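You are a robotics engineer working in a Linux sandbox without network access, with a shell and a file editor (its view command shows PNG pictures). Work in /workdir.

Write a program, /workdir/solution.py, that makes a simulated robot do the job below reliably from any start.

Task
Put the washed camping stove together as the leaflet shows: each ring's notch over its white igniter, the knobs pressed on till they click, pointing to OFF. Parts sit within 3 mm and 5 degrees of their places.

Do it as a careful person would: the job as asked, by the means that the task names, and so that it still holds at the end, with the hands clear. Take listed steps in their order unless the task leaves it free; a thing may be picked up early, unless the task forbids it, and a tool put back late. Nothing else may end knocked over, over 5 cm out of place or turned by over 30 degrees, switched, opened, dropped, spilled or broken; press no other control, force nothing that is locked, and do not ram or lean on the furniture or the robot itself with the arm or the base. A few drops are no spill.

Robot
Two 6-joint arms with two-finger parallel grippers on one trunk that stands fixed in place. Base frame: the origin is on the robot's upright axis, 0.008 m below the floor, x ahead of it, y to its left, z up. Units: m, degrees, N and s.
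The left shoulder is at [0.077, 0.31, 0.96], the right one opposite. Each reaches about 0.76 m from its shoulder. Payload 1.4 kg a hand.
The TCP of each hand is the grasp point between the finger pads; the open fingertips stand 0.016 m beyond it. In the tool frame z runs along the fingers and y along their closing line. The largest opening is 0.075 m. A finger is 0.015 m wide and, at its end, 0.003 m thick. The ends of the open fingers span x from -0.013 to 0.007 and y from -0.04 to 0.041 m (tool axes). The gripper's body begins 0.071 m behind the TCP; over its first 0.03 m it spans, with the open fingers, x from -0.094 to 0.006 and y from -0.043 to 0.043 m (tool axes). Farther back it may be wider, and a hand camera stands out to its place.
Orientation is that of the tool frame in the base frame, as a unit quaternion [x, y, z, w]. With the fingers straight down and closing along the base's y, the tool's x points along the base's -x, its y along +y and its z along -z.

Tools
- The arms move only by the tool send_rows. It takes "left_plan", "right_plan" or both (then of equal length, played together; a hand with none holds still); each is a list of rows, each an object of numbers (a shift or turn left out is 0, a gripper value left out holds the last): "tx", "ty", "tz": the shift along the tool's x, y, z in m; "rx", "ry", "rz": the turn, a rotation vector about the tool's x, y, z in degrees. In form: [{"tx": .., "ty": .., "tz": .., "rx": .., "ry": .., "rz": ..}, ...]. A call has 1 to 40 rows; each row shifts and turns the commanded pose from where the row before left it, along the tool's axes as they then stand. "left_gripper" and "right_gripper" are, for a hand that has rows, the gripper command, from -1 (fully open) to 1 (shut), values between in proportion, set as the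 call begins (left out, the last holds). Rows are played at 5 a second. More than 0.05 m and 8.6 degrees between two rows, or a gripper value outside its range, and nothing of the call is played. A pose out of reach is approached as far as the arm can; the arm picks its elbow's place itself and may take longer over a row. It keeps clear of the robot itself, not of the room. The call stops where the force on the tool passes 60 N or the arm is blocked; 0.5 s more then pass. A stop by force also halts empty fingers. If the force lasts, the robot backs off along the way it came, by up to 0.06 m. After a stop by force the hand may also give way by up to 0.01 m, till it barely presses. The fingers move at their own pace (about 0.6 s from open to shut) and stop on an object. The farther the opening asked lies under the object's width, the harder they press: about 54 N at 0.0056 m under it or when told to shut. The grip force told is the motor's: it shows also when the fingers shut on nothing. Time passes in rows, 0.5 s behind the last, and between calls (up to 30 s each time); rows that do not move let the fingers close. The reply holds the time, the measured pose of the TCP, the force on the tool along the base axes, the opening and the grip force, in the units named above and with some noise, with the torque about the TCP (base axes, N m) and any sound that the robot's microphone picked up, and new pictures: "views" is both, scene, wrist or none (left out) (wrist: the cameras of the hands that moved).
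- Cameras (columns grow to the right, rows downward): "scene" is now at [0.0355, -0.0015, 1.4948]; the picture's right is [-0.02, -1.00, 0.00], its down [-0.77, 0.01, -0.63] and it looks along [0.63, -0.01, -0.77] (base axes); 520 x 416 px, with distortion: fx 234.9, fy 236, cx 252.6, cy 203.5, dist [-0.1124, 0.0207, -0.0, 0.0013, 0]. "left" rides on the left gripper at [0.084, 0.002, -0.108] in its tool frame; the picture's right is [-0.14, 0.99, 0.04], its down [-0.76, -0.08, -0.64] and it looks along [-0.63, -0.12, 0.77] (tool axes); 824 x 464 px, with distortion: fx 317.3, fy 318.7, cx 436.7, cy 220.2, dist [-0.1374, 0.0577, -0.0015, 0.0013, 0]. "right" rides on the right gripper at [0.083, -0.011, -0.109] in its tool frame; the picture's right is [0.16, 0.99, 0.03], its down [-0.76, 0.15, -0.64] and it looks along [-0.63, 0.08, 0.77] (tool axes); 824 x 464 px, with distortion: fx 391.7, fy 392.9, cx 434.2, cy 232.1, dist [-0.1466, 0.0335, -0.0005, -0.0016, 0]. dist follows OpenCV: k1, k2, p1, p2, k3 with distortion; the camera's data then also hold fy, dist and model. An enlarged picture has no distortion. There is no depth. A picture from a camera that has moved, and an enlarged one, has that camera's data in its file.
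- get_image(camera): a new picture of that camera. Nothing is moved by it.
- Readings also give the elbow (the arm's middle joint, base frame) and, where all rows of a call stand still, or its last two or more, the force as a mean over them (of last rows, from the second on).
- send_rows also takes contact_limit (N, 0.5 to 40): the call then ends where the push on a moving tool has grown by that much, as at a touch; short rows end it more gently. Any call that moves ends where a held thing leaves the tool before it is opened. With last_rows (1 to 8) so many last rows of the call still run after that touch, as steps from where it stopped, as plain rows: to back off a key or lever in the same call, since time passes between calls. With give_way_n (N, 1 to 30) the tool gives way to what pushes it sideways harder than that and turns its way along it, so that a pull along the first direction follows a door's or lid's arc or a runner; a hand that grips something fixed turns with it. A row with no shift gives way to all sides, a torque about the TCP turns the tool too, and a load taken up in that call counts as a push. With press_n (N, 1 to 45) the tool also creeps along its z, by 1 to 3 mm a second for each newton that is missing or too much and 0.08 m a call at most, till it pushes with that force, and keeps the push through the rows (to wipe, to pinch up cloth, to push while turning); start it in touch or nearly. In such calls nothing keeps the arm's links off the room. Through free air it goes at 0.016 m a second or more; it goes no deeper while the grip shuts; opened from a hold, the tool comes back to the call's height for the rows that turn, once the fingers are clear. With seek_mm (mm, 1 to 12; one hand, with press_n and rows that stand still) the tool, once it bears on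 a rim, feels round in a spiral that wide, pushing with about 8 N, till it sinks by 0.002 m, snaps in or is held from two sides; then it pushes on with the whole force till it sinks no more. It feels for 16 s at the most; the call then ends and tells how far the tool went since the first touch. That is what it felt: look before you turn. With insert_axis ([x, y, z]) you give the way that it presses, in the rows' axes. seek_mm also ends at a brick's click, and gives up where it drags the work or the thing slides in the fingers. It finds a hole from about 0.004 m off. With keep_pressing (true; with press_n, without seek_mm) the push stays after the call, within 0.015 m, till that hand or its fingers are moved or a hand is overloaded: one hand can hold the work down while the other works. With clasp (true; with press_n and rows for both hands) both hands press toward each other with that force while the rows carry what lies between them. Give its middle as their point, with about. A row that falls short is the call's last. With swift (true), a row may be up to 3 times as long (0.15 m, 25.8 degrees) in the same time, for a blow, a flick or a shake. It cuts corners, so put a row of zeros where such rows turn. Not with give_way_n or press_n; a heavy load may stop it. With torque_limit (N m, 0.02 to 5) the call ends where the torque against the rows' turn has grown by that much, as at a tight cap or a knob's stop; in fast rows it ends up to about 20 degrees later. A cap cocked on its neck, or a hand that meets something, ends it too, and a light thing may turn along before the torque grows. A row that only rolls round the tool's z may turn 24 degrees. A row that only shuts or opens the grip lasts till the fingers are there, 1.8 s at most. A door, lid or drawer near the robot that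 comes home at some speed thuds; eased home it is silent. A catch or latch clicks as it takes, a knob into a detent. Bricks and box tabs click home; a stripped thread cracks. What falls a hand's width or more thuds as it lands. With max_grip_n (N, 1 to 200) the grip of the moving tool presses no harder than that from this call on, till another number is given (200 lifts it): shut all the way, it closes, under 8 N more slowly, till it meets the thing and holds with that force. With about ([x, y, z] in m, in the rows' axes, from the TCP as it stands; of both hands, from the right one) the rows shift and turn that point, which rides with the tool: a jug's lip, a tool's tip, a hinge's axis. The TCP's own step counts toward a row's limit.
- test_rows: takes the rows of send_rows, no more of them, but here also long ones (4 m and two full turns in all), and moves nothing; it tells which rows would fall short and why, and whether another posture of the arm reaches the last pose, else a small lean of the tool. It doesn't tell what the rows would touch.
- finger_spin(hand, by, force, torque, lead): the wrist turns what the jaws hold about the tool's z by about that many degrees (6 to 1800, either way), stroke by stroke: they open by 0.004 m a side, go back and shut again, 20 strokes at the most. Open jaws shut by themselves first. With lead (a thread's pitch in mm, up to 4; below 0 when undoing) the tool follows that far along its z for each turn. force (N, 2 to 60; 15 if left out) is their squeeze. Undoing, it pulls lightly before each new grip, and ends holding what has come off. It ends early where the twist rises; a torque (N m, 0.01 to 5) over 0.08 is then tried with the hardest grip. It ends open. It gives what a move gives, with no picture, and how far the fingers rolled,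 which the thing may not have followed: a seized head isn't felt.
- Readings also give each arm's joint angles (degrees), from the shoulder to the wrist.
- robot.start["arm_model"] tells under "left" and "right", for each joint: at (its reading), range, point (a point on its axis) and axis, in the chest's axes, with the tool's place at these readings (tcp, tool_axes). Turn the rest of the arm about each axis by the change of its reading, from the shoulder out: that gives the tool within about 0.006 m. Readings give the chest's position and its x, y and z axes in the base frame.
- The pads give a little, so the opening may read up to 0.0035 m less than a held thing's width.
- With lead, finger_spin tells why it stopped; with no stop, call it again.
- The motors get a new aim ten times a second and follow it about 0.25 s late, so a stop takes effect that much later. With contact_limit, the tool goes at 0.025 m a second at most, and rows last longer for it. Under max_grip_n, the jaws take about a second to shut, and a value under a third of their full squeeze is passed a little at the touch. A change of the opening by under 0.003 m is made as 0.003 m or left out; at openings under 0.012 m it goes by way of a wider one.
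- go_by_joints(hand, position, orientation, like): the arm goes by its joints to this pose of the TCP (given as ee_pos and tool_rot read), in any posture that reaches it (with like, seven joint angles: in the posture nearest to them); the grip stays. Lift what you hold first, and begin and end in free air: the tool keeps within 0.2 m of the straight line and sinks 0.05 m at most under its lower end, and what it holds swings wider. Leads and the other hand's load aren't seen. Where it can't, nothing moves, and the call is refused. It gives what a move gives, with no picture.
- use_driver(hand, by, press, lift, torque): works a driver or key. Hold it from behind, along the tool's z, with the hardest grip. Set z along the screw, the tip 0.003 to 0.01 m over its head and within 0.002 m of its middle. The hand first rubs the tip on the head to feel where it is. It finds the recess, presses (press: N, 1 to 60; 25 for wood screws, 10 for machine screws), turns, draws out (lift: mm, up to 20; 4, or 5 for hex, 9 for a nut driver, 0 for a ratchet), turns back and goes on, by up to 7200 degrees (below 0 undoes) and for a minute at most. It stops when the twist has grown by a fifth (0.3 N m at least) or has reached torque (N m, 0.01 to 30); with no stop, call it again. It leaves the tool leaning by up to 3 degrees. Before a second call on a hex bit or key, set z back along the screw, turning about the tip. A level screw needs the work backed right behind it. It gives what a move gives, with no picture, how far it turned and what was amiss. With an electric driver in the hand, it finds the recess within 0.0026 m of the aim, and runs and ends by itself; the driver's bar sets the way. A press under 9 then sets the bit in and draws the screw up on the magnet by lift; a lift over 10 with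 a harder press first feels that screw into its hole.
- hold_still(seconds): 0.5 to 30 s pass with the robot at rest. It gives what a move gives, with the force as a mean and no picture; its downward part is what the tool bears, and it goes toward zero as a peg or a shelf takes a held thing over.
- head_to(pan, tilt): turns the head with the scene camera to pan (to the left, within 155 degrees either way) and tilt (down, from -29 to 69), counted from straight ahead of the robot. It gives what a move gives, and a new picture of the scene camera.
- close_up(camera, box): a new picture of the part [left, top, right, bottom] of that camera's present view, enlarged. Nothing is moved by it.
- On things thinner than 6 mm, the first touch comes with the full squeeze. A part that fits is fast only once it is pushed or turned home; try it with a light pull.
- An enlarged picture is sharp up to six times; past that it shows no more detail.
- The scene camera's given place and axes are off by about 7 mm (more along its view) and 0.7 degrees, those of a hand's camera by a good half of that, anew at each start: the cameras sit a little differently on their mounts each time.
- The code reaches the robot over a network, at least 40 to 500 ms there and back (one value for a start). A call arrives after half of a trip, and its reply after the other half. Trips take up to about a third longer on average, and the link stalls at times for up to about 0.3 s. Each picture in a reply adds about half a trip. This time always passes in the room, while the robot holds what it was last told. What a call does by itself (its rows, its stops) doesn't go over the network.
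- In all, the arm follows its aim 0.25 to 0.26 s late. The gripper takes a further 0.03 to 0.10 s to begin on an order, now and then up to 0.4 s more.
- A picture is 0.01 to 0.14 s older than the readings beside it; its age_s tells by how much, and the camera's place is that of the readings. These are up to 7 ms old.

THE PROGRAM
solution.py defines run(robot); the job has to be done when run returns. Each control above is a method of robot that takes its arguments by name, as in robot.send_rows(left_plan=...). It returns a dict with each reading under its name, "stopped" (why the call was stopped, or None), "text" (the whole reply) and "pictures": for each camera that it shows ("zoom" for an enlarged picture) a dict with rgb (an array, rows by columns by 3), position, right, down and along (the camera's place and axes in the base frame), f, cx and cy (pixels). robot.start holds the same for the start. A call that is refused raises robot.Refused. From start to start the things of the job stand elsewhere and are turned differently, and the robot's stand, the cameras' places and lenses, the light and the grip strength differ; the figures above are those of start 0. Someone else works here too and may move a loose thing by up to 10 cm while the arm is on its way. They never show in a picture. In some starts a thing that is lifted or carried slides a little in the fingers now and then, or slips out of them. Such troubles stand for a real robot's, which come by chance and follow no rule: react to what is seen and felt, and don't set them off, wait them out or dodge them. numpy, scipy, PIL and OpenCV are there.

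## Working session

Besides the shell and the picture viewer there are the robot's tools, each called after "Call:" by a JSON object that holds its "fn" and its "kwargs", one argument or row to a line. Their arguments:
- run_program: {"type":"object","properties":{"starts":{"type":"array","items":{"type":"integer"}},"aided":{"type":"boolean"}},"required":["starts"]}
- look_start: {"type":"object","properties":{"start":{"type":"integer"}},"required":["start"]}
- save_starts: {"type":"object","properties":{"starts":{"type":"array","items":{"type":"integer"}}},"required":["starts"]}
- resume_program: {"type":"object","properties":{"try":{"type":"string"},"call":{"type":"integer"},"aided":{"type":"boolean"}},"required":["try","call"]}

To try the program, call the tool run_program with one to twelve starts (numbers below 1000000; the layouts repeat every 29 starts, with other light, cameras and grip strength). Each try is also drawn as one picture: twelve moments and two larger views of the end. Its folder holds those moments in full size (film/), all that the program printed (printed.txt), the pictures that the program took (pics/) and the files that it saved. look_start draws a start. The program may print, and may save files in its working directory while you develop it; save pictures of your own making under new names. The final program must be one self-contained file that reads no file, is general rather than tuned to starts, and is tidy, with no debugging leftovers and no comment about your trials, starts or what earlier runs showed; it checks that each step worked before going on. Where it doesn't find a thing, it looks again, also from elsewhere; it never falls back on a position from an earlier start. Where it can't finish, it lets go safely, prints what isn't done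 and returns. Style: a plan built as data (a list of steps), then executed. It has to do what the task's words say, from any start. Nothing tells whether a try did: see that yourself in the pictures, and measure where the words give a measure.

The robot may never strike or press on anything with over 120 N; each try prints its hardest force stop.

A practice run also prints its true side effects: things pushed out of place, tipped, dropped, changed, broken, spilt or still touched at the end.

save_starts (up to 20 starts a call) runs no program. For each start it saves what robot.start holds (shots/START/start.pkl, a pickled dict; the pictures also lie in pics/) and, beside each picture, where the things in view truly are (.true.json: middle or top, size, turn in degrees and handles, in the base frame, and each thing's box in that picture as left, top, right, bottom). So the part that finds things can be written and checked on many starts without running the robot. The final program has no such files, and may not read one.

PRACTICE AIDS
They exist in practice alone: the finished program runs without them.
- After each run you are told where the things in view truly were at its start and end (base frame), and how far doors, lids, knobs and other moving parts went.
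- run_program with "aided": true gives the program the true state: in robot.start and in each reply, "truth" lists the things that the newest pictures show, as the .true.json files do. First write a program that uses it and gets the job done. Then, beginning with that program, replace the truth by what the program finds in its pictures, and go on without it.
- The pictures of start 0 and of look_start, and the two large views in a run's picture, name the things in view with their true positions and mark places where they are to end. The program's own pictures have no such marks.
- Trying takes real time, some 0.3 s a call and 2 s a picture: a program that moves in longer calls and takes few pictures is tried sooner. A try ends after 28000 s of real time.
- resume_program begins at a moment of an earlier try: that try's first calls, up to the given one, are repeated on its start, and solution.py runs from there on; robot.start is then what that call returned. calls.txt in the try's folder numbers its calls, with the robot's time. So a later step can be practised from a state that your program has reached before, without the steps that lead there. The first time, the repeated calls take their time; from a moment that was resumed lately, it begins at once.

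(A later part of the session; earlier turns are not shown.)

```bash
cd /workdir && cat src/d_vision.py src/e_kinematics.py
```

```text
# ---------------------------------------------------------------- vision

class View:
    """One picture. told is the camera's pose as the robot reports it, pose the best known one."""

    def __init__(self, picture):
        self.rgb = picture["rgb"]
        self.size = np.array(self.rgb.shape[1::-1])
        self.focal = np.array([picture["f"], picture.get("fy", picture["f"])])
        self.middle = np.array([picture["cx"], picture["cy"]])
        self.dist = picture.get("dist", np.zeros(5))
        axes = Rotation.from_matrix(np.c_[picture["right"], picture["down"], picture["along"]])
        self.told = self.pose = frame(axes.as_matrix(), picture["position"])
        self.cache = {}

    @property
    def eye(self):
        return self.pose[:3, 3]

    def project(self, points):
        local = (points - self.eye) @ self.pose[:3, :3]
        depth = np.maximum(local[..., 2], 1e-4)
        x, y = local[..., 0] / depth, local[..., 1] / depth
        k1, k2, p1, p2, k3 = self.dist
        r = np.minimum(x * x + y * y, 3.5)
        gain = 1 + r * (k1 + r * (k2 + r * k3)) + 2 * np.clip(p1 * y + p2 * x, -0.1, 0.1)
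        return np.stack([x * gain + p2 * r, y * gain + p1 * r], -1) * self.focal + self.middle

    def holds(self, pixels, border=3):
        return ((pixels > border) & (pixels < self.size - 1 - border)).all(-1)

    def pixel_size(self, points):
        return np.maximum((points - self.eye) @ self.pose[:3, 2], 0.02) / self.focal[0]

    def grey(self, tint, blur):
        if (tint, blur) not in self.cache:
            grey = self.rgb.astype(np.float32) @ np.array(tint, np.float32)
            self.cache[tint, blur] = cv2.GaussianBlur(grey, (0, 0), blur)
        return self.cache[tint, blur]

    def slopes(self, tint, blur):
        """The direction of the brightness gradient, fading out where the contrast is weak."""
        if ("slopes", tint, blur) not in self.cache:
            slopes = np.dstack(np.gradient(self.grey(tint, blur))[::-1])
            self.cache["slopes", tint, blur] = slopes / np.hypot(norm(slopes, axis=2), 6 / blur)[..., None]
        return self.cache["slopes", tint, blur]


def sample(image, pixels, method=cv2.INTER_LINEAR):
    return cv2.remap(image, np.clip(pixels, -9, 9999).astype(np.float32), None, method)


def visible_edges(shape, pose, eye, screens):
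    """Middles and runs (darker side on the left) of the edges that no screen hides, in the shape's frame."""
    shown, sign = shape.seen_from(apply(inv(pose), eye))
    points, runs = shape.edges[shown, :3], shape.edges[shown, 3:6] * sign[:, None]
    for screen, place in screens:
        free = ~screen.hides(apply(inv(place) @ pose, points), apply(inv(place), eye), 1.2 * MM)
        points, runs = points[free], runs[free]
    return points, runs


def drawn(view, pose, points, runs):
    """Edges in a picture: their pixels, their normals toward the light side, and their lengths."""
    pixels = view.project(apply(pose, points))
    along = (view.project(apply(pose, points + runs / 10)) - pixels) * 10
    return pixels, unit(along)[:, ::-1] * [-1, 1], norm(along, axis=1)


def grid(reach, step, axes):
    ticks = np.arange(-np.ceil(reach / step), np.ceil(reach / step) + 1) * step
    return np.array(list(itertools.product(ticks, repeat=len(axes)))) @ axes


def shifts(reach, step, axes=np.eye(3)[:2]):
    return frame(origin=grid(reach, step, axes))


def turns(reach, step, centre):
    return frame(rotation(grid(reach, step, np.eye(3))), centre) @ frame(origin=-centre)


def match(view, shape, poses, moves, grain, screens=(), keep=1):
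    """Try each move on each pose of the shape; (score, pose) of every pose's best few, the best first."""
    results = []
    for pose in poses:
        points, runs = visible_edges(shape, pose, view.eye, screens)
        pixels, normals, lengths = drawn(view, pose, points, runs)
        used = np.flatnonzero(view.holds(pixels))
        used = used[::1 + len(used) // 300]
        if len(used) < 12:
            continue
        points = apply(pose, points[used])
        blur = max(0.75, round(2 * grain / np.median(view.pixel_size(points))) / 2)
        weights = np.minimum(lengths[used], 4 * blur)
        moved = points @ moves[:, :3, :3].transpose(0, 2, 1) + moves[:, None, :3, 3]
        slopes = sample(view.slopes(shape.tint, blur), view.project(moved))
        scores = dot(slopes, normals[used]) @ weights / weights.sum()
        results += [(scores[i], moves[i] @ pose) for i in np.argsort(-scores)[:keep]]
    return sorted(results, key=lambda result: -result[0])


def nearest_steps(grey, pixels, normals, lengths, reach):
    """Along each normal, the strongest nearby step from dark to light: its pixel and its steepness."""
    ticks = np.arange(-reach - 1, reach + 1.01, 0.5)
    across = pixels[:, None] + normals[:, None] * ticks[:, None]
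    along = (normals[:, ::-1] * [1, -1] * np.minimum(lengths, 8)[:, None])[:, None]
    profile = sum(sample(grey, across + along * share, cv2.INTER_CUBIC) for share in (-0.25, 0, 0.25)) / 3
    slope = profile[:, 2:] - profile[:, :-2]
    before, here, after, ticks = slope[:, :-2], slope[:, 1:-1], slope[:, 2:], ticks[2:-2]
    peaks = np.where((here >= before) & (here > after), here, 0)
    best = np.arange(len(pixels)), (peaks * np.exp(-(ticks / reach) ** 2)).argmax(1)
    bend = np.minimum(before[best] - 2 * here[best] + after[best], -1e-6)
    shift = ticks[best[1]] + np.clip((before[best] - after[best]) / bend, -1, 1) / 4
    return pixels + normals * shift[:, None], peaks[best]


@dataclass
class Fit:
    pose: np.ndarray
    share: float = 0.0       # of the edges that should show, those found in place
    count: int = 0
    quality: float = 0.0     # the share, lessened where the picture's edges run another way
    doubt: np.ndarray = field(default_factory=lambda: np.eye(6))


def fit(views, shape, guess, spread, reaches, screens=(), about=None, start=None):
    """Lay a shape's edges on those of pictures taken from one place.

    spread is how far the guess may be off along and round the axes of the frame `about`
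    (by default upright at the guess); reaches are the search widths of the rounds, in metres.
    """
    about = frame(origin=guess[:3, 3]) if about is None else about
    prior = np.diag(np.asarray(spread, float) ** -2)
    step = np.zeros(6) if start is None else offset(np.eye(4), inv(about) @ start @ inv(guess) @ about)
    result = Fit(guess)

    def moved(by):
        return about @ nudged(np.eye(4), by) @ inv(about) @ guess

    for reach in reaches:
        pose = moved(step)
        points, runs = visible_edges(shape, pose, views[0].eye, screens)
        seen, facts = [], []
        for view in views:
            pixels, normals, lengths = drawn(view, pose, points, runs)
            used = view.holds(pixels, 5)
            if used.sum() < 4:
                continue
            pixel = view.pixel_size(apply(pose, points[used]))
            width = max(2, round(reach / np.median(pixel)))
            found, steepness = nearest_steps(view.grey(shape.tint, 0.75), pixels[used], normals[used],
                                             lengths[used], width)
            seen.append((view, points[used], found, normals[used]))
            facts.append(np.c_[np.minimum(lengths[used] / 3, 1), steepness > 2.5,
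                               np.hypot(0.25, 0.1 * MM / pixel), np.full(len(found), width)])
        if not seen:
            return Fit(guess)
        weight, sharp, noise, width = np.vstack(facts).T

        def misses(by):
            place = moved(by)
            return np.concatenate([dot(view.project(apply(place, where)) - found, normals)
                                   for view, where, found, normals in seen], -1)

        for narrowing in (2, 4, 6, 8):
            miss = misses(step)
            slope = (misses(step + np.eye(6) * 1e-6) - miss) * 1e6
            trust = weight * sharp / noise ** 2 / (1 + (miss / np.maximum(2 * noise, width / narrowing)) ** 2) ** 2
            doubt = inv(slope * trust @ slope.T / 4 + prior)
            step = step - doubt @ (slope * trust @ miss / 4 + prior @ step)
        good = sharp * (abs(misses(step)) < 3 * noise)
        result = Fit(moved(step), good @ weight / weight.sum(), int(good @ weight), 0.0, doubt)
    agreement = np.concatenate([dot(sample(view.slopes(shape.tint, 0.75), found[None])[0], normals)
                                for view, _, found, normals in seen])
    result.quality = (good * np.maximum(agreement, 0)) @ weight / weight.sum()
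    return result


class Plan:
    """Pictures laid out on a level plane, as seen from above."""

    CORNER, CELL, CELLS = np.array([0.14, -0.9]), 1.6 * MM, (510, 1150)

    def __init__(self, views, height):
        self.height = height
        points = self.place(np.dstack(np.indices(self.CELLS)))
        self.rgb = np.zeros((*self.CELLS, 3), np.float32)
        self.known = np.zeros(self.CELLS, bool)
        for view in views:
            pixels = view.project(points)
            inside = view.holds(pixels)
            self.rgb[inside] = sample(view.rgb, pixels)[inside]
            self.known |= inside

    def place(self, cells):
        flat = self.CORNER + cells * self.CELL
        return np.concatenate([flat, np.full_like(flat[..., :1], self.height)], -1)

    def cell(self, point):
        return tuple(np.round((point[:2] - self.CORNER) / self.CELL).astype(int))

    def at(self, image, points):
        return sample(image, ((points[..., :2] - self.CORNER) / self.CELL)[None, :, ::-1])[0]

    def blurred(self, image, size):
        return cv2.GaussianBlur(image, (0, 0), size / self.CELL)

    def disc(self, size):
        return cv2.getStructuringElement(cv2.MORPH_ELLIPSE, (int(size / self.CELL) | 1,) * 2)

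    def peaks(self, image, apart, least, most):
        """Places of the highest local maxima that lie some way apart."""
        cells = np.argwhere((image >= cv2.dilate(image, self.disc(apart))) & (image > least) & self.known)
        chosen = []
        for point in self.place(cells[np.argsort(-image[tuple(cells.T)])]):
            if len(chosen) < most and all(norm(point - other) > apart for other in chosen):
                chosen.append(point)
        return chosen


def stove_guesses(views, height):
    """(pose, scale) at which the red dots on the stove's top would explain small red spots."""
    plan = Plan(views, height)
    red = plan.blurred((plan.rgb[..., 0] - plan.rgb[..., 1]) / (plan.rgb.sum(2) + 60), 1.2 * MM)
    rim = plan.disc(22 * MM)
    rim[1:-1, 1:-1] &= 1 - cv2.erode(rim, np.ones((3, 3)))[1:-1, 1:-1]
    spots = red - cv2.dilate(red, rim)
    nearby = np.clip(cv2.dilate(spots, plan.disc(10 * MM)), 0, 0.08)
    dots = np.array([[bay + x, y, 0] for bay in BAYS for x, y, _ in DOTS]) * MM
    guesses = []
    for left, right in itertools.permutations(plan.peaks(spots, 15 * MM, 0.03, 40), 2):
        scale = norm(right - left) / (BAYS[2] * MM)
        if 0.8 < scale < 1.25:
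            for first in (0, 2):
                pose = upright(left, np.arctan2(*(right - left)[1::-1])) @ frame(origin=-dots[first] * scale)
                guesses.append((plan.at(nearby, apply(pose, dots * scale)).sum(), pose, scale))
    return [guess[1:] for guess in sorted(guesses, key=lambda guess: -guess[0])[:4]]
# ---------------------------------------------------------------- kinematics

SIDES = {"left": 1, "right": -1}
SHOULDER, SHOULDER_OUT = np.array([0.06, 0.3, 0.96]), 0.02
UPPER_ARM, FOREARM, FOREARM_BEND, WRIST_LINK = 0.264, np.hypot(0.245, 0.06), np.arctan2(0.06, 0.245), 0.074
WRIST = np.array([-0.044, 0.0, -0.1663])
JOINT_LIMITS = np.array([[-110, -80, 34, -86, -82, -113], [110, 110, 160, 86, 82, 113]]) * DEG
BACKLASH = 0.11 * DEG


def tool_pose(origin, yaw, lean):
    """Fingers pointing down, swung by lean toward the heading yaw, with a level closing line."""
    return upright(origin, yaw) @ frame(rotation((0, np.pi - lean, 0)))


class Posture:
    """An arm's joint angles, axes and pivots for any array of tool poses."""

    def __init__(self, side, poses):
        self.poses = poses
        shoulder = SHOULDER * [1, side, 1]
        wrist = poses[..., :3, 3] + poses[..., :3, :3] @ WRIST
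        out = unit((wrist - shoulder) * [1, 1, 0])
        across, fingers = np.cross(UP, out), poses[..., :3, 2]
        link = unit(fingers - dot(fingers, across)[..., None] * across)
        root, end = shoulder + SHOULDER_OUT * out, wrist - WRIST_LINK * link
        span = end - root
        bend = np.arccos(np.clip((dot(span, span) - UPPER_ARM ** 2 - FOREARM ** 2) / (2 * UPPER_ARM * FOREARM), -1, 1))
        lift = (np.arctan2(dot(span, out), span[..., 2])
                - np.arctan2(FOREARM * np.sin(bend), UPPER_ARM + FOREARM * np.cos(bend)))
        elbow = root + UPPER_ARM * (np.sin(lift)[..., None] * out + np.cos(lift)[..., None] * UP)
        self.angles = np.stack([
            np.arctan2(out[..., 1], out[..., 0]), lift, bend + FOREARM_BEND,
            wrapped(np.arctan2(dot(link, out), link[..., 2]) - lift - bend - FOREARM_BEND),
            np.arcsin(dot(fingers, across)),
            np.arctan2(dot(poses[..., :3, 0], across), dot(poses[..., :3, 1], across))], -1)
        self.axes = np.stack([UP + 0 * out, across, across, across, np.cross(link, across), fingers], -2)
        self.pivots = np.stack([shoulder + 0 * out, root, elbow, end, wrist, wrist], -2)
        self.leeway = np.minimum(self.angles - JOINT_LIMITS[0], JOINT_LIMITS[1] - self.angles).min(-1)

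    def error_terms(self):
        """How each unknown of a Calibration shifts and turns the tool: one row of six for each."""
        tcp, axes = self.poses[..., None, :3, 3], self.poses[..., :3, :3].swapaxes(-1, -2)
        eye = np.broadcast_to(np.eye(3), axes.shape)
        joints = np.concatenate([np.cross(self.axes, tcp - self.pivots), self.axes], -1)
        weight = self.pivots[..., 5:, :] + 0.06 * axes[..., 2:, :]
        sag = -joints * np.cross(self.axes, weight - self.pivots)[..., 2:]
        base = np.block([[eye, 0 * eye], [np.cross(eye, tcp - self.pivots[..., :1, :]), eye]])
        tool = np.block([[axes, 0 * eye], [0 * eye, axes]])
        return np.concatenate([joints, base[..., :3, :], joints, sag, base, tool], -2)


class Calibration:
    """A Kalman filter for how far an arm's tool truly lies from its reading.

    Its unknowns are passing errors (joints, position) that fade as the arm moves on, and lasting
    ones: joint offsets, sag under gravity, and the mountings of the arm and of the tool.
    """

    PASSING = 9
    SPREAD = np.r_[[0.0007] * 6, [0.0004] * 3, [0.007] * 3, [0.04] * 3, [0.025] * 3, [0.08] * 3,
                   [0.012] * 3, [0.018] * 3, [0.001] * 3, [0.002] * 3]

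    def __init__(self, side):
        self.side = side
        self.errors = np.zeros(len(self.SPREAD))
        self.doubt = np.diag(self.SPREAD ** 2)

    def correction(self, poses, play=0.0):
        terms = Posture(self.side, poses).error_terms()
        return self.errors @ terms + play * terms[..., 0, :]

    def true_pose(self, reading, play=0.0):
        return nudged(reading, self.correction(reading, play))

    def reading_for(self, poses):
        readings = poses
        for _ in range(3):
            readings = nudged(poses, -self.correction(readings))
        return readings

    def fade(self, distance):
        keep = np.where(np.arange(len(self.errors)) < self.PASSING, np.exp(-distance / 0.15), 1)
        self.errors = self.errors * keep
        self.doubt = self.doubt * np.outer(keep, keep) + np.diag((1 - keep ** 2) * self.SPREAD ** 2)

    def learn(self, reading, play, seen, noise):
        """Take in one measured tool pose; returns how unlikely it was."""
        terms = Posture(self.side, reading).error_terms()
        miss = offset(reading, seen) - self.correction(reading, play)
        scatter = terms.T @ self.doubt @ terms + noise
        gain = self.doubt @ terms @ inv(scatter)
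        self.errors = self.errors + gain @ miss
        self.doubt = self.doubt - gain @ scatter @ gain.T
        return miss @ inv(scatter) @ miss
```

```bash
cd /workdir && cat src/f_world.py src/g_planning.py
```

```text
# ---------------------------------------------------------------- what is known of the table

KINDS = ("ring", "cap", "support", "knob")
HEIGHT = {"ring": RING_TOP, "cap": 11, "support": 44.2, "knob": 25}
SYMMETRY = {"ring": 1, "cap": 24, "support": 4, "knob": 1}
SEAT_LEVEL = {"ring": BURNER_TOP - RING_SPIGOT, "cap": BURNER_TOP - RING_SPIGOT + RING_TOP - CAP_SPIGOT,
              "support": -WELL_DEPTH, "knob": COLLAR_TOP}


@dataclass(eq=False)
class Part:
    kind: str
    size: str = ""
    pose: np.ndarray = None
    bay: int = None          # where on the stove it sits; None while it is loose

    def __str__(self):
        return f"{self.size} {self.kind}".strip()

    @property
    def radius(self):
        return {"support": 64.5, "knob": 18}.get(self.kind) or RING_RADIUS[self.size] + 2 * (self.kind == "cap")

    @property
    def outline(self):
        rim = circle(self.radius, 32)
        return rim * self.radius / abs(rim).max(1, keepdims=True) if self.kind == "support" else rim[::2]


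@functools.lru_cache(maxsize=None)
def shape_of(kind, size, scale):
    maker = {"stove": stove_shape, "ring": ring_shape, "cap": cap_shape, "support": support_shape, "knob": knob_shape}
    return (maker[kind](size) if size else maker[kind]()).scaled(scale)


@dataclass
class World:
    stove: np.ndarray
    scale: float
    sizes: tuple             # of the burners, from left to right
    parts: list = field(default_factory=list)
    extent: np.ndarray = None    # points that are known to lie over the table

    @property
    def mm(self):
        """The length of one nominal millimetre."""
        return self.scale * MM

    @property
    def table(self):
        return self.stove[2, 3] - STOVE_HEIGHT * self.mm

    def shape(self, part=None):
        return shape_of(part.kind, part.size, self.scale) if part else shape_of("stove", self.sizes, self.scale)

    def on_stove(self, *point):
        return self.stove @ frame(origin=np.array(point) * self.mm)

    def seat(self, kind, bay):
        return self.on_stove(BAYS[bay], SPINDLE_Y if kind == "knob" else BURNER_Y, SEAT_LEVEL[kind])

    def screens(self, thing=None):
        """All that can hide a part, or the stove."""
        others = [(self.shape(part), part.pose) for part in self.parts if part is not thing]
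        return others + [(self.shape(), self.stove)] * (thing is not None)

    def obstacles(self, moving):
        """Upright boxes with round corners: pose of the top, half sizes without the rounding, its radius."""
        boxes = [(self.stove, STOVE_HALF, 0), (self.on_stove(0, STOVE_HALF[1] + 110, 220), (260, 100), 0)]
        for x, size in zip(BAYS, self.sizes):
            boxes += [(self.on_stove(x, BURNER_Y, BURNER_TOP), (0, 0), RING_RADIUS[size] + 1),
                      (self.on_stove(x, BURNER_Y, IGNITER_TOP), (0, 0), RING_RADIUS[size] - 2),
                      (self.on_stove(x, SPINDLE_Y, SPINDLE_TOP), (0, 0), 4)]
        for part in self.parts:
            if part is not moving:
                square = part.radius * (part.kind == "support")
                top = np.r_[level(part.outline, 0), level(part.outline, HEIGHT[part.kind])] * self.mm
                top = apply(part.pose, top)
                boxes.append((upright([*top.mean(0)[:2], top[:, 2].max()], yaw_of(part.pose)),
                              (square, square), part.radius - square))
        return boxes

    def gaps(self, points, moving=None):
        """How far each point is from the table and from all on it but the moving part."""
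        gaps = points[..., 2] - self.table
        for top, half, radius in self.obstacles(moving):
            local = apply(inv(top), points)
            aside = norm(np.maximum(abs(local[..., :2]) - np.multiply(half, self.mm), 0), axis=-1)
            gaps = np.minimum(gaps, np.maximum(aside - radius * self.mm - 2 * MM, local[..., 2]))
        return gaps

    def is_free(self, place):
        return self.gaps(place[:3, 3] + UP * 4 * MM) > 2 * MM
# ---------------------------------------------------------------- planning

LEANS = np.array([-10, 0, 10, 15, 20, 27, 34, 40, 45, 50, 55]) * DEG
STOP_COST = 4            # of putting a part down on its way, against the awkwardness of a grip
HOVER = 30 * MM          # a held part waits this far over the place where it is to stand


@dataclass
class Grip:
    pose: np.ndarray         # of the tool, in the part's frame
    width: float
    opening: float
    cost: float


def grips_for(part, mm):
    """Every way to pinch an upright part, up to its symmetry."""
    around = np.arange(24) * 15
    # headings, distance short of the part's axis, height of the fingertips, width, cost
    styles = {"ring": [(around[abs(wrapped(around, 180)) >= 30], 0, RING_SPIGOT + 3, 2 * part.radius, 0)],
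              "cap": [([0], 0, 2, 2 * part.radius, 0)],
              "knob": [([90, 270], 0, 14.5, 11.4, 0), (around, 0, 2.5, 2 * part.radius, 1.5)],
              "support": [([0], short, 31, 7.5, cost) for short, cost in ((41, 0), (50, 0.4), (POST, 0.8))]}
    grips = []
    for (headings, short, height, width, cost), lean in itertools.product(styles[part.kind], LEANS):
        lowest = np.array([6.8 if lean >= 0 else -5.0, 0, 15.7]) * MM
        behind = 6 * MM * (np.cos(2 * lean) if lean >= 0 else -1)
        pose = tool_pose((-short * mm - behind, 0, height * mm), 0, lean) @ frame(origin=-lowest)
        cost += ((lean - 10 * DEG) / (30 * DEG)) ** 2
        grips += [Grip(upright((0, 0, 0), heading * DEG) @ pose, width * mm, width * mm + play * MM, cost + tight)
                  for heading in headings for play, tight in ((12, 0), (5, 2))]
    return grips


@functools.lru_cache(maxsize=None)
def hand_balls(opening):
    """Middles and radii of balls that stand for the fingers, the gripper's body and the camera."""
    sections, half, balls = np.array(FINGER_SECTIONS), opening / MM / 2, []
    for z in (15.7, 7, -2, -11, -19, -27, -35, -44, -53, -66):
        _, back, front, inner, outer = (np.interp(z, sections[:, 0], column) for column in sections.T)
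        balls += [(x, side * (half + y), z, (15.7 - z) / 25)
                  for x, y in ((back, outer), (front, inner), (front, outer)) for side in (1, -1)]
    balls += [(x, y, z, 16) for x in (-84, -4) for y in (-33, 0, 33) for z in (-72, -100)]
    balls += [(45, 0, -125, 18), (88, 0, -113, 20), (99, 0, -127, 20)]
    balls = np.array(balls) * MM
    return balls[:, :3], balls[:, 3]


def hand_gaps(world, poses, opening, moving=None):
    middles, radii = hand_balls(round(opening, 3))
    return (world.gaps(apply(poses, middles), moving) - radii).min(-1)


def grip_costs(world, arm, part, grips, places):
    """For the part at each place and each grip, how awkward that is for the arm; inf if it can't be done."""
    poses = places[..., None, :, :] @ np.array([grip.pose for grip in grips])
    openings = np.array([grip.opening for grip in grips])
    costs = np.full(poses.shape[:-2], np.inf)
    hopeful = Posture(arm.side, poses).leeway > 0
    for opening in set(openings):
        chosen = hopeful & (openings == opening)
        if chosen.any():
            tools = poses[chosen]
            leeway = np.minimum(arm.leeway(tools), arm.leeway(raised(tools, HOVER)))
            gap, gap_above = (hand_gaps(world, raised(tools, lift), opening, part) for lift in (0, 10 * MM))
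            awkward = np.exp(-abs(leeway) / (6 * DEG)) + 2 * np.exp(-abs(gap_above) / (4 * MM))
            costs[chosen] = np.where((leeway > 0) & (gap > 0), awkward, np.inf)
    return costs + [grip.cost for grip in grips]


def swung_places(world, part):
    """(cost, place) of a pan support that closing fingers would swing round one of its posts."""
    post, options = frame(origin=(-POST * world.mm, 0, 0)), []
    for quarter, swing in itertools.product(range(4), (-35, -25, -15, 15, 25, 35)):
        place = part.pose @ upright((0, 0, 0), quarter * np.pi / 2) @ post @ upright((0, 0, 0), swing * DEG) @ inv(post)
        if world.gaps(apply(place, level(part.outline, 5) * world.mm), part).min() > 0:
            options.append((6 + abs(swing) / 10, place))
    return options


def resting_places(world, part):
    """Free places on the table, amid the other things, where the part can be put down and taken anew."""
    things = [apply(other.pose, level(other.outline * world.mm, 0)) for other in world.parts]
    hull = ConvexHull(np.vstack([world.extent] + things)[:, :2]).equations
    spots = apply(world.on_stove(0, 0, -STOVE_HEIGHT), grid(0.6, 0.02, np.eye(3)[:2]))
    reach = norm(part.outline, axis=1).max() * world.mm
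    spots = spots[(spots[:, :2] @ hull[:, :2].T + hull[:, 2]).max(1) < -reach]
    rim = level(np.r_[circle(reach + 12 * MM, 24), circle(reach / 2, 8)], 5 * MM)
    spots = spots[world.gaps(spots[:, None] + rim, part).min(1) > 0]
    room = (world.gaps(spots[:, None] + rim * [1.6, 1.6, 1], part) > 0).mean(1)
    chosen = []
    for spot in spots[np.argsort(norm(spots - [0.35, 0, world.table], axis=1) - room)]:
        if len(chosen) < 14 and all(norm(spot - other) > 0.07 for other in chosen):
            chosen.append(spot)
    yaws = np.arange(0, 360 / SYMMETRY[part.kind], 30) * DEG
    return np.array([upright(spot, yaw) for spot in chosen for yaw in yaws]).reshape(-1, 4, 4)


@dataclass
class Leg:
    """One carry: the arm takes the part, seen as at `source`, by this grip and stands it at `goal`."""
    arm: object
    grip: Grip
    source: np.ndarray
    goal: np.ndarray
    last: bool


def next_leg(world, arms, part, seat):
    """The first carry on the easiest way to the seat, with stops to change hands or grips where needed."""
    grips, count = grips_for(part, world.mm), SYMMETRY[part.kind]
    alike = upright((0, 0, 0), np.arange(count) * 2 * np.pi / count)

    def costs_at(places):
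        return np.concatenate([grip_costs(world, arm, part, grips, places) for arm in arms], -1)

    options = [(0, part.pose @ turn) for turn in alike] + (swung_places(world, part) if part.kind == "support" else [])
    extra, sources = map(np.array, zip(*options))
    taking = costs_at(sources) + extra[:, None]
    goals = [seat @ alike]
    standing = [costs_at(goals[0])]
    if (taking.min(0) + standing[0].min(0)).min() > STOP_COST + 2:
        goals += [place @ alike for place in resting_places(world, part)]
        standing += [costs_at(places) for places in goals[1:]]
    easiest = np.min(standing, 1)
    between = np.array([(row + easiest).min(1) for row in easiest]) + STOP_COST
    onward = np.r_[0, np.full(len(goals) - 1, np.inf)]
    for _ in range(3):
        onward = np.minimum(onward, (between + onward).min(1))
    totals = taking.min(0) + easiest + onward[:, None]
    stop, choice = np.unravel_index(totals.argmin(), totals.shape)
    if np.isinf(totals[stop, choice]):
        return None
    return Leg(arms[choice // len(grips)], grips[choice % len(grips)], sources[taking[:, choice].argmin()],
               goals[stop][standing[stop][:, choice].argmin()], stop == 0)


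def sweep(side, start, goal):
    """Closely spaced tool poses that swing round the shoulder from one pose to another."""
    ends, shoulder = np.array([start, goal]), SHOULDER * [1, side, 0]
    swings = Posture(side, ends).angles[:, 0]
    local = inv(upright(shoulder, swings)) @ ends
    headings = np.arctan2(-local[:, 0, 1], local[:, 1, 1])
    leans = inv(upright(local[:, :3, 3], headings)) @ local
    values = np.c_[swings, headings, local[:, :3, 3], [np.zeros(6), offset(*leans)]]
    turn = abs(np.diff(swings + headings)[0]) + norm(values[1, 5:])
    values = np.linspace(*values, 2 + int(max(norm(goal[:3, 3] - start[:3, 3]) / 0.025, turn / (7 * DEG))))
    return upright(shoulder, values[:, 0]) @ upright(values[:, 2:5], values[:, 1]) @ nudged(leans[0], values[:, 5:])


def clear_path(world, arm, goal, opening):
    """A way for the hand and what it holds, no higher than the things below it call for."""
    path = sweep(arm.side, arm.pose, goal)
    inward = unit((SHOULDER * [1, arm.side, 0] - path[:, :3, 3]) * [1, 1, 0])
    lifts, pulls = np.arange(25) * 0.01, np.arange(16) * 0.008
    poses = frame(origin=lifts[:, None, None, None] * UP + pulls[:, None, None] * inward) @ path
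    leeway = np.minimum(Posture(arm.side, poses).leeway, 0)
    poses = np.take_along_axis(poses, leeway.argmax(1)[:, None, :, None, None], 1)[:, 0]
    gaps = hand_gaps(world, poses, opening, arm.load)
    if arm.load:
        foot = level(np.r_[arm.load.outline, arm.load.outline / 2], 0) * world.mm
        gaps = np.minimum(gaps, world.gaps(apply(poses @ arm.hold, foot), arm.load).min(-1))
    steps = np.arange(len(path)) * 6 * MM
    wanted = np.minimum(np.minimum(gaps[0, 0] + steps, gaps[0, -1] + steps[::-1]), 0.02 if arm.load else 0.035)
    needed = lifts[np.minimum(gaps, wanted).argmax(0)]
    tops = maximum_filter1d(np.where(needed > 0, path[:, 2, 3] + needed, 0), 3)
    tops = np.minimum(np.maximum.accumulate(tops), np.maximum.accumulate(tops[::-1])[::-1])
    chosen = np.clip(np.round((tops - path[:, 2, 3]) / lifts[1]), 0, len(lifts) - 1).astype(int)
    return np.r_[poses[chosen, np.arange(len(path))], [goal]]


def viewpoints(world, arm, count=6):
    """Tool poses, well apart in every joint, from which the hand's camera sees the stove."""
    poses = []
    for x, lean, swing, span in itertools.product((-170, -85, 0, 85, 170), (5, 20, 35), (-45, 0, 45), (0.22, 0.28, 0.34)):
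        target = world.on_stove(x, -30, 0)[:3, 3]
        heading = np.arctan2(*(target - SHOULDER * [1, arm.side, 1])[1::-1])
        pose = tool_pose((0, 0, 0), heading + swing * DEG, lean * DEG)
        poses.append(frame(pose[:3, :3], target - apply(pose @ arm.mount, span * unit(np.array([0, -0.25, 1])))))
    poses = np.array(poses)
    poses = poses[(Posture(arm.side, poses).leeway > 8 * DEG) & (poses[:, 2, 3] > world.stove[2, 3] + 0.09)]
    angles, chosen = Posture(arm.side, poses).angles * [3, 2, 1, 1, 1, 0.5], [poses[:, 2, 3].argmax()]
    while len(chosen) < count:
        chosen.append(norm(angles[:, None] - angles[chosen], axis=2).min(1).argmax())
    return poses[chosen]
```

```bash
cd /workdir && cat src/h_survey.py src/i_arm.py
```

```text
# ---------------------------------------------------------------- looking over the table

FINE = np.array([2.5, 1.2, 0.8, 0.8]) * MM
ROUGH_YAWS = {"ring": range(0, 20, 4), "cap": [0], "knob": range(0, 360, 20), "support": [-3, 0, 3]}
EVERY_YAW = {"ring": range(0, 360, 2), "cap": [0], "knob": range(0, 360, 10), "support": range(-45, 45, 3)}


def take_picture(robot, camera, box=None):
    if box is None:
        return View(robot.get_image(camera=camera)["pictures"][camera])
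    return View(robot.close_up(camera=camera, box=[int(edge) for edge in box])["pictures"]["zoom"])


def box_round(view, pixel, zoom):
    size = np.round(view.size / zoom)
    corner = np.round(np.clip(pixel - size / 2, 0, view.size - size))
    return np.r_[corner, corner + size]


def spun(pose, degrees):
    return pose @ upright((0, 0, 0), np.asarray(degrees) * DEG)


class Head:
    """The scene camera, with the pictures of its latest look."""

    def __init__(self, robot):
        self.robot, self.aim = robot, None
        self.tilt_error = np.eye(4)
        self.views, self.details = [], []

    def picture(self, box=None):
        view = take_picture(self.robot, "scene", box)
        view.pose = view.told @ self.tilt_error
        return view

    def look(self, aim, height):
        """One whole picture, and three enlarged ones along the band that the arms can reach."""
        if aim != self.aim:
            self.robot.head_to(pan=aim[0], tilt=aim[1])
            self.aim = aim
        whole = self.picture()
        row = whole.project(apply(upright((0, 0, height), aim[0] * DEG), (0.52, 0, 0)))[1]
        self.views = [whole] + [self.picture(box_round(whole, (column, row), 2.7))
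                                for column in np.linspace(0, whole.size[0], 3)]
        self.details = []

    def best_view(self, point):
        """The enlarged picture that has the point farthest from its border, else the whole one."""
        def room(view):
            pixel = view.project(point)
            return 20 if view is self.views[0] else min(*pixel, *(view.size - pixel))
        return max(self.views, key=room)

    def detail(self, point, radius, zoom=6):
        for view in self.details:
            if view.holds(view.project(point), radius / view.pixel_size(point)):
                return view
        self.details.append(self.picture(box_round(self.views[0], self.views[0].project(point), zoom)))
        return self.details[-1]


def find_stove(head, height):
    """The world with just the stove in it, if the head's latest look shows it."""
    spread, found = [0.02] * 3 + [0.02, 0.02, 0.1], []
    for pose, scale in stove_guesses(head.views, height):
        for sizes in itertools.permutations(RING_RADIUS):
            result = fit(head.views[1:], shape_of("stove", sizes, scale), pose, spread, np.array([6, 4, 2, 2]) * MM)
            found.append((result.share * (result.count > 150), World(result.pose, scale, sizes)))
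        if max(share for share, _ in found) > 0.8:
            break
    share, world = max(found, key=lambda pair: pair[0], default=(0, None))
    if share < 0.6:
        return None
    views = [head.detail(world.on_stove(x, 0, 0)[:3, 3], 0.1, 4.5) for x in (-120, 120)]
    world.stove = fit(views, world.shape(), world.stove, spread, np.array([3, 2, 1]) * MM).pose
    return world


def part_spots(views, height, mm):
    """Where on a level plane things stand out from their ground: square frames, and blobs."""
    plan = Plan(views, height + 6 * mm)
    ground = cv2.medianBlur(plan.rgb.astype(np.uint8), int(0.14 / plan.CELL) | 1).astype(np.float32)
    odd = np.minimum(norm(plan.rgb - ground, axis=2) / (norm(ground, axis=2) + 30), 0.6)
    dark = np.clip(1 - (plan.rgb.sum(2) + 30) / (ground.sum(2) + 30), 0, 0.6)
    cells = (np.dstack(np.indices((141, 141))) - 70) * plan.CELL / mm
    yaws, squares = np.arange(0, 90, 4) * DEG, []
    for yaw in yaws:
        ring = abs(abs(cells @ rotation(UP * yaw)[:2, :2]).max(2) - 61)
        bars, beside = ring < 4, (ring > 7) & (ring < 14)
        squares.append(cv2.filter2D(dark, -1, (bars / bars.sum() - beside / beside.sum()).astype(np.float32)))
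    best_yaw = yaws[np.argmax(squares, 0)]
    frames = [upright([*point[:2], height], best_yaw[plan.cell(point)])
              for point in plan.peaks(np.max(squares, 0), 0.05, 0.15, 10)]
    blobs = plan.peaks(plan.blurred(odd, 11 * mm) - plan.blurred(odd, 25 * mm), 0.02, 0.035, 120)
    return frames, [upright([*point[:2], height]) for point in blobs]


def examine(world, views, part, guess, reach, yaws, screens=()):
    """The best fit of a part that stands within some reach of a guess, turned by any of the yaws."""
    shape, screens = world.shape(part), [*screens, *world.screens(part)]
    grain = max(reach / 12, views[-1].pixel_size(guess[:3, 3]))
    matches = match(views[-1], shape, spun(guess, yaws), shifts(reach, 1.3 * grain), grain / 2, screens)
    spread = [5 * MM, 5 * MM, 1 * MM, 0.4 * DEG, 0.4 * DEG, 1e-5 if part.kind == "cap" else 10 * DEG]
    fits = [fit(views, shape, pose, spread, FINE[part.kind == "ring":], screens) for _, pose in matches[:4]]
    return max(fits, key=lambda result: result.quality, default=Fit(guess))


def find_parts(head, world, wanted):
    """Move those of the wanted parts that the head's latest look shows into the world."""
    frames, blobs = part_spots(head.views, world.table, world.mm)
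    for kind in ("support", "cap", "knob", "ring"):
        types = {part.size: part for part in wanted if part.kind == kind}
        spots = filter(world.is_free, frames if kind == "support" else blobs)
        leads = [(score, pose, part.size) for spot, part in itertools.product(spots, types.values())
                 for score, pose in match(head.best_view(spot[:3, 3]), world.shape(part), spun(spot, ROUGH_YAWS[kind]),
                                          shifts(12 * MM, 1.5 * MM), 1 * MM, world.screens(part))[:1]]
        for score, pose, size in sorted(leads, key=lambda lead: -lead[0])[:10]:
            part = next((part for part in wanted if (part.kind, part.size) == (kind, size)), None)
            if part and score > 0.25 and world.is_free(pose):
                view = head.detail(pose[:3, 3], 1.7 * part.radius * world.mm)
                result = examine(world, [view], part, pose, 2.5 * MM, EVERY_YAW[kind])
                trace("lead", str(part), score, result)  #DEV
                if result.quality > 0.55:
                    part.pose = result.pose
                    wanted.remove(part)
                    world.parts.append(part)
# ---------------------------------------------------------------- an arm

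WIDEST = 0.075


class Setback(Exception):
    """A step did not work out; the job looks again and has another go."""


class Arm:
    def __init__(self, robot, name):
        self.robot, self.name, self.side = robot, name, SIDES[name]
        self.calibration = Calibration(self.side)
        self.play = 0.0                  # of the shoulder's gear
        self.load = self.hold = None     # the part in the hand, and its pose in the tool frame
        self.reading = self.command = self.read_pose(robot.start)
        self.told_mount = self.mount = inv(self.reading) @ View(robot.start["pictures"][name]).told
        self.rest = tool_pose((0.145, self.side * 0.535, 1.02), self.side * 70 * DEG, 0)
        self.note(robot.start)

    def read_pose(self, reply):
        return frame(Rotation.from_quat(reply[f"{self.name}_tool_rot"]).as_matrix(), reply[f"{self.name}_ee_pos"])

    def note(self, reply):
        self.track(self.read_pose(reply))
        self.width = reply[f"{self.name}_width"]
        self.force = np.array(reply[f"{self.name}_ft_force"])

    def track(self, reading):
        before, after = Posture(self.side, np.array([self.reading, reading])).angles[:, 0]
        self.play = np.clip(self.play + before - after, -BACKLASH, BACKLASH)
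        self.calibration.fade(distance(self.reading, reading))
        self.reading = reading

    @property
    def pose(self):
        return self.calibration.true_pose(self.reading, self.play)

    def leeway(self, poses):
        """How far the joints stay from their limits, both as they truly stand and as they are read."""
        return np.minimum(*Posture(self.side, np.array([poses, self.calibration.reading_for(poses)])).leeway)

    def send(self, commands, opening=None, pace=0.03, pause=0, **options):
        """Lead the commanded pose through the given ones, by at most `pace` a row."""
        rows = []
        for command in commands:
            step = offset(self.command, command)
            count = 1 + int(max(norm(step[:3]) / pace, norm(step[3:]) / (8 * DEG)))
            for _ in range(count):
                shift, turn = step.reshape(2, 3) / count @ self.command[:3, :3]
                rows.append(dict(zip(("tx", "ty", "tz", "rx", "ry", "rz"), [*shift.tolist(), *(turn / DEG).tolist()])))
                self.command = nudged(self.command, step / count)
        rows += [{}] * pause
        if opening is not None:
            options[f"{self.name}_gripper"] = float(np.clip(1 - 2 * opening / WIDEST, -1, 1))
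        for first in range(0, len(rows), 40):
            reply = self.robot.send_rows(**{f"{self.name}_plan": rows[first:first + 40]}, **options)
            self.note(reply)
            trace("send", self, len(rows), options, reply)  #DEV
            if reply["stopped"] or "press_n" in options:
                self.command = self.reading
                break
        return reply

    def follow(self, path, opening=None):
        reply = self.send(self.calibration.reading_for(np.array(path)), opening, pause=1)
        if distance(self.command, self.reading) > 0.025:
            self.command = self.reading
        if reply["stopped"]:
            raise Setback(f"the {self.name} arm was stopped: {reply['stopped']}")

    def step_to(self, goal, **options):
        return self.send([nudged(self.command, offset(self.pose, goal))], pace=0.008, **options)

    def settle(self, goal, tolerance=0.5 * MM, tries=6):
        """Work the soft joints toward a pose till the tool is there."""
        for _ in range(tries):
            miss = offset(self.pose, goal)
            if norm(miss[:3] * [1, 1, 0.6]) < tolerance and norm(miss[3:]) < 1.0 * DEG:
                break
            self.step_to(goal)

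    def set_fingers(self, opening):
        return self.send([], opening, pause=1)

    def picture(self, box=None):
        view = take_picture(self.robot, self.name, box)
        self.track(view.told @ inv(self.told_mount))
        view.pose = self.pose @ self.mount
        return view

    def fingers(self):
        return finger_shape(round(self.width, 3)), self.pose

    def find_fingers(self):
        """Learn how the camera sits on its bracket from where it sees the open fingers."""
        view, (shape, tool) = self.picture(), self.fingers()
        _, start = match(view, shape, [tool], shifts(12 * MM, 1.5 * MM, view.pose[:3, :2].T), 1.5 * MM)[0]
        result = fit([view], shape, tool, [4 * MM] * 3 + [0.003] * 3, np.array([4, 3, 2, 1, 1]) * MM,
                     about=view.pose, start=start)
        trace("fingers", self.name, result, offset(self.mount, inv(result.pose) @ view.pose))  #DEV
        if result.share > 0.6:
            self.mount = inv(result.pose) @ view.pose
        return result.share > 0.6
```

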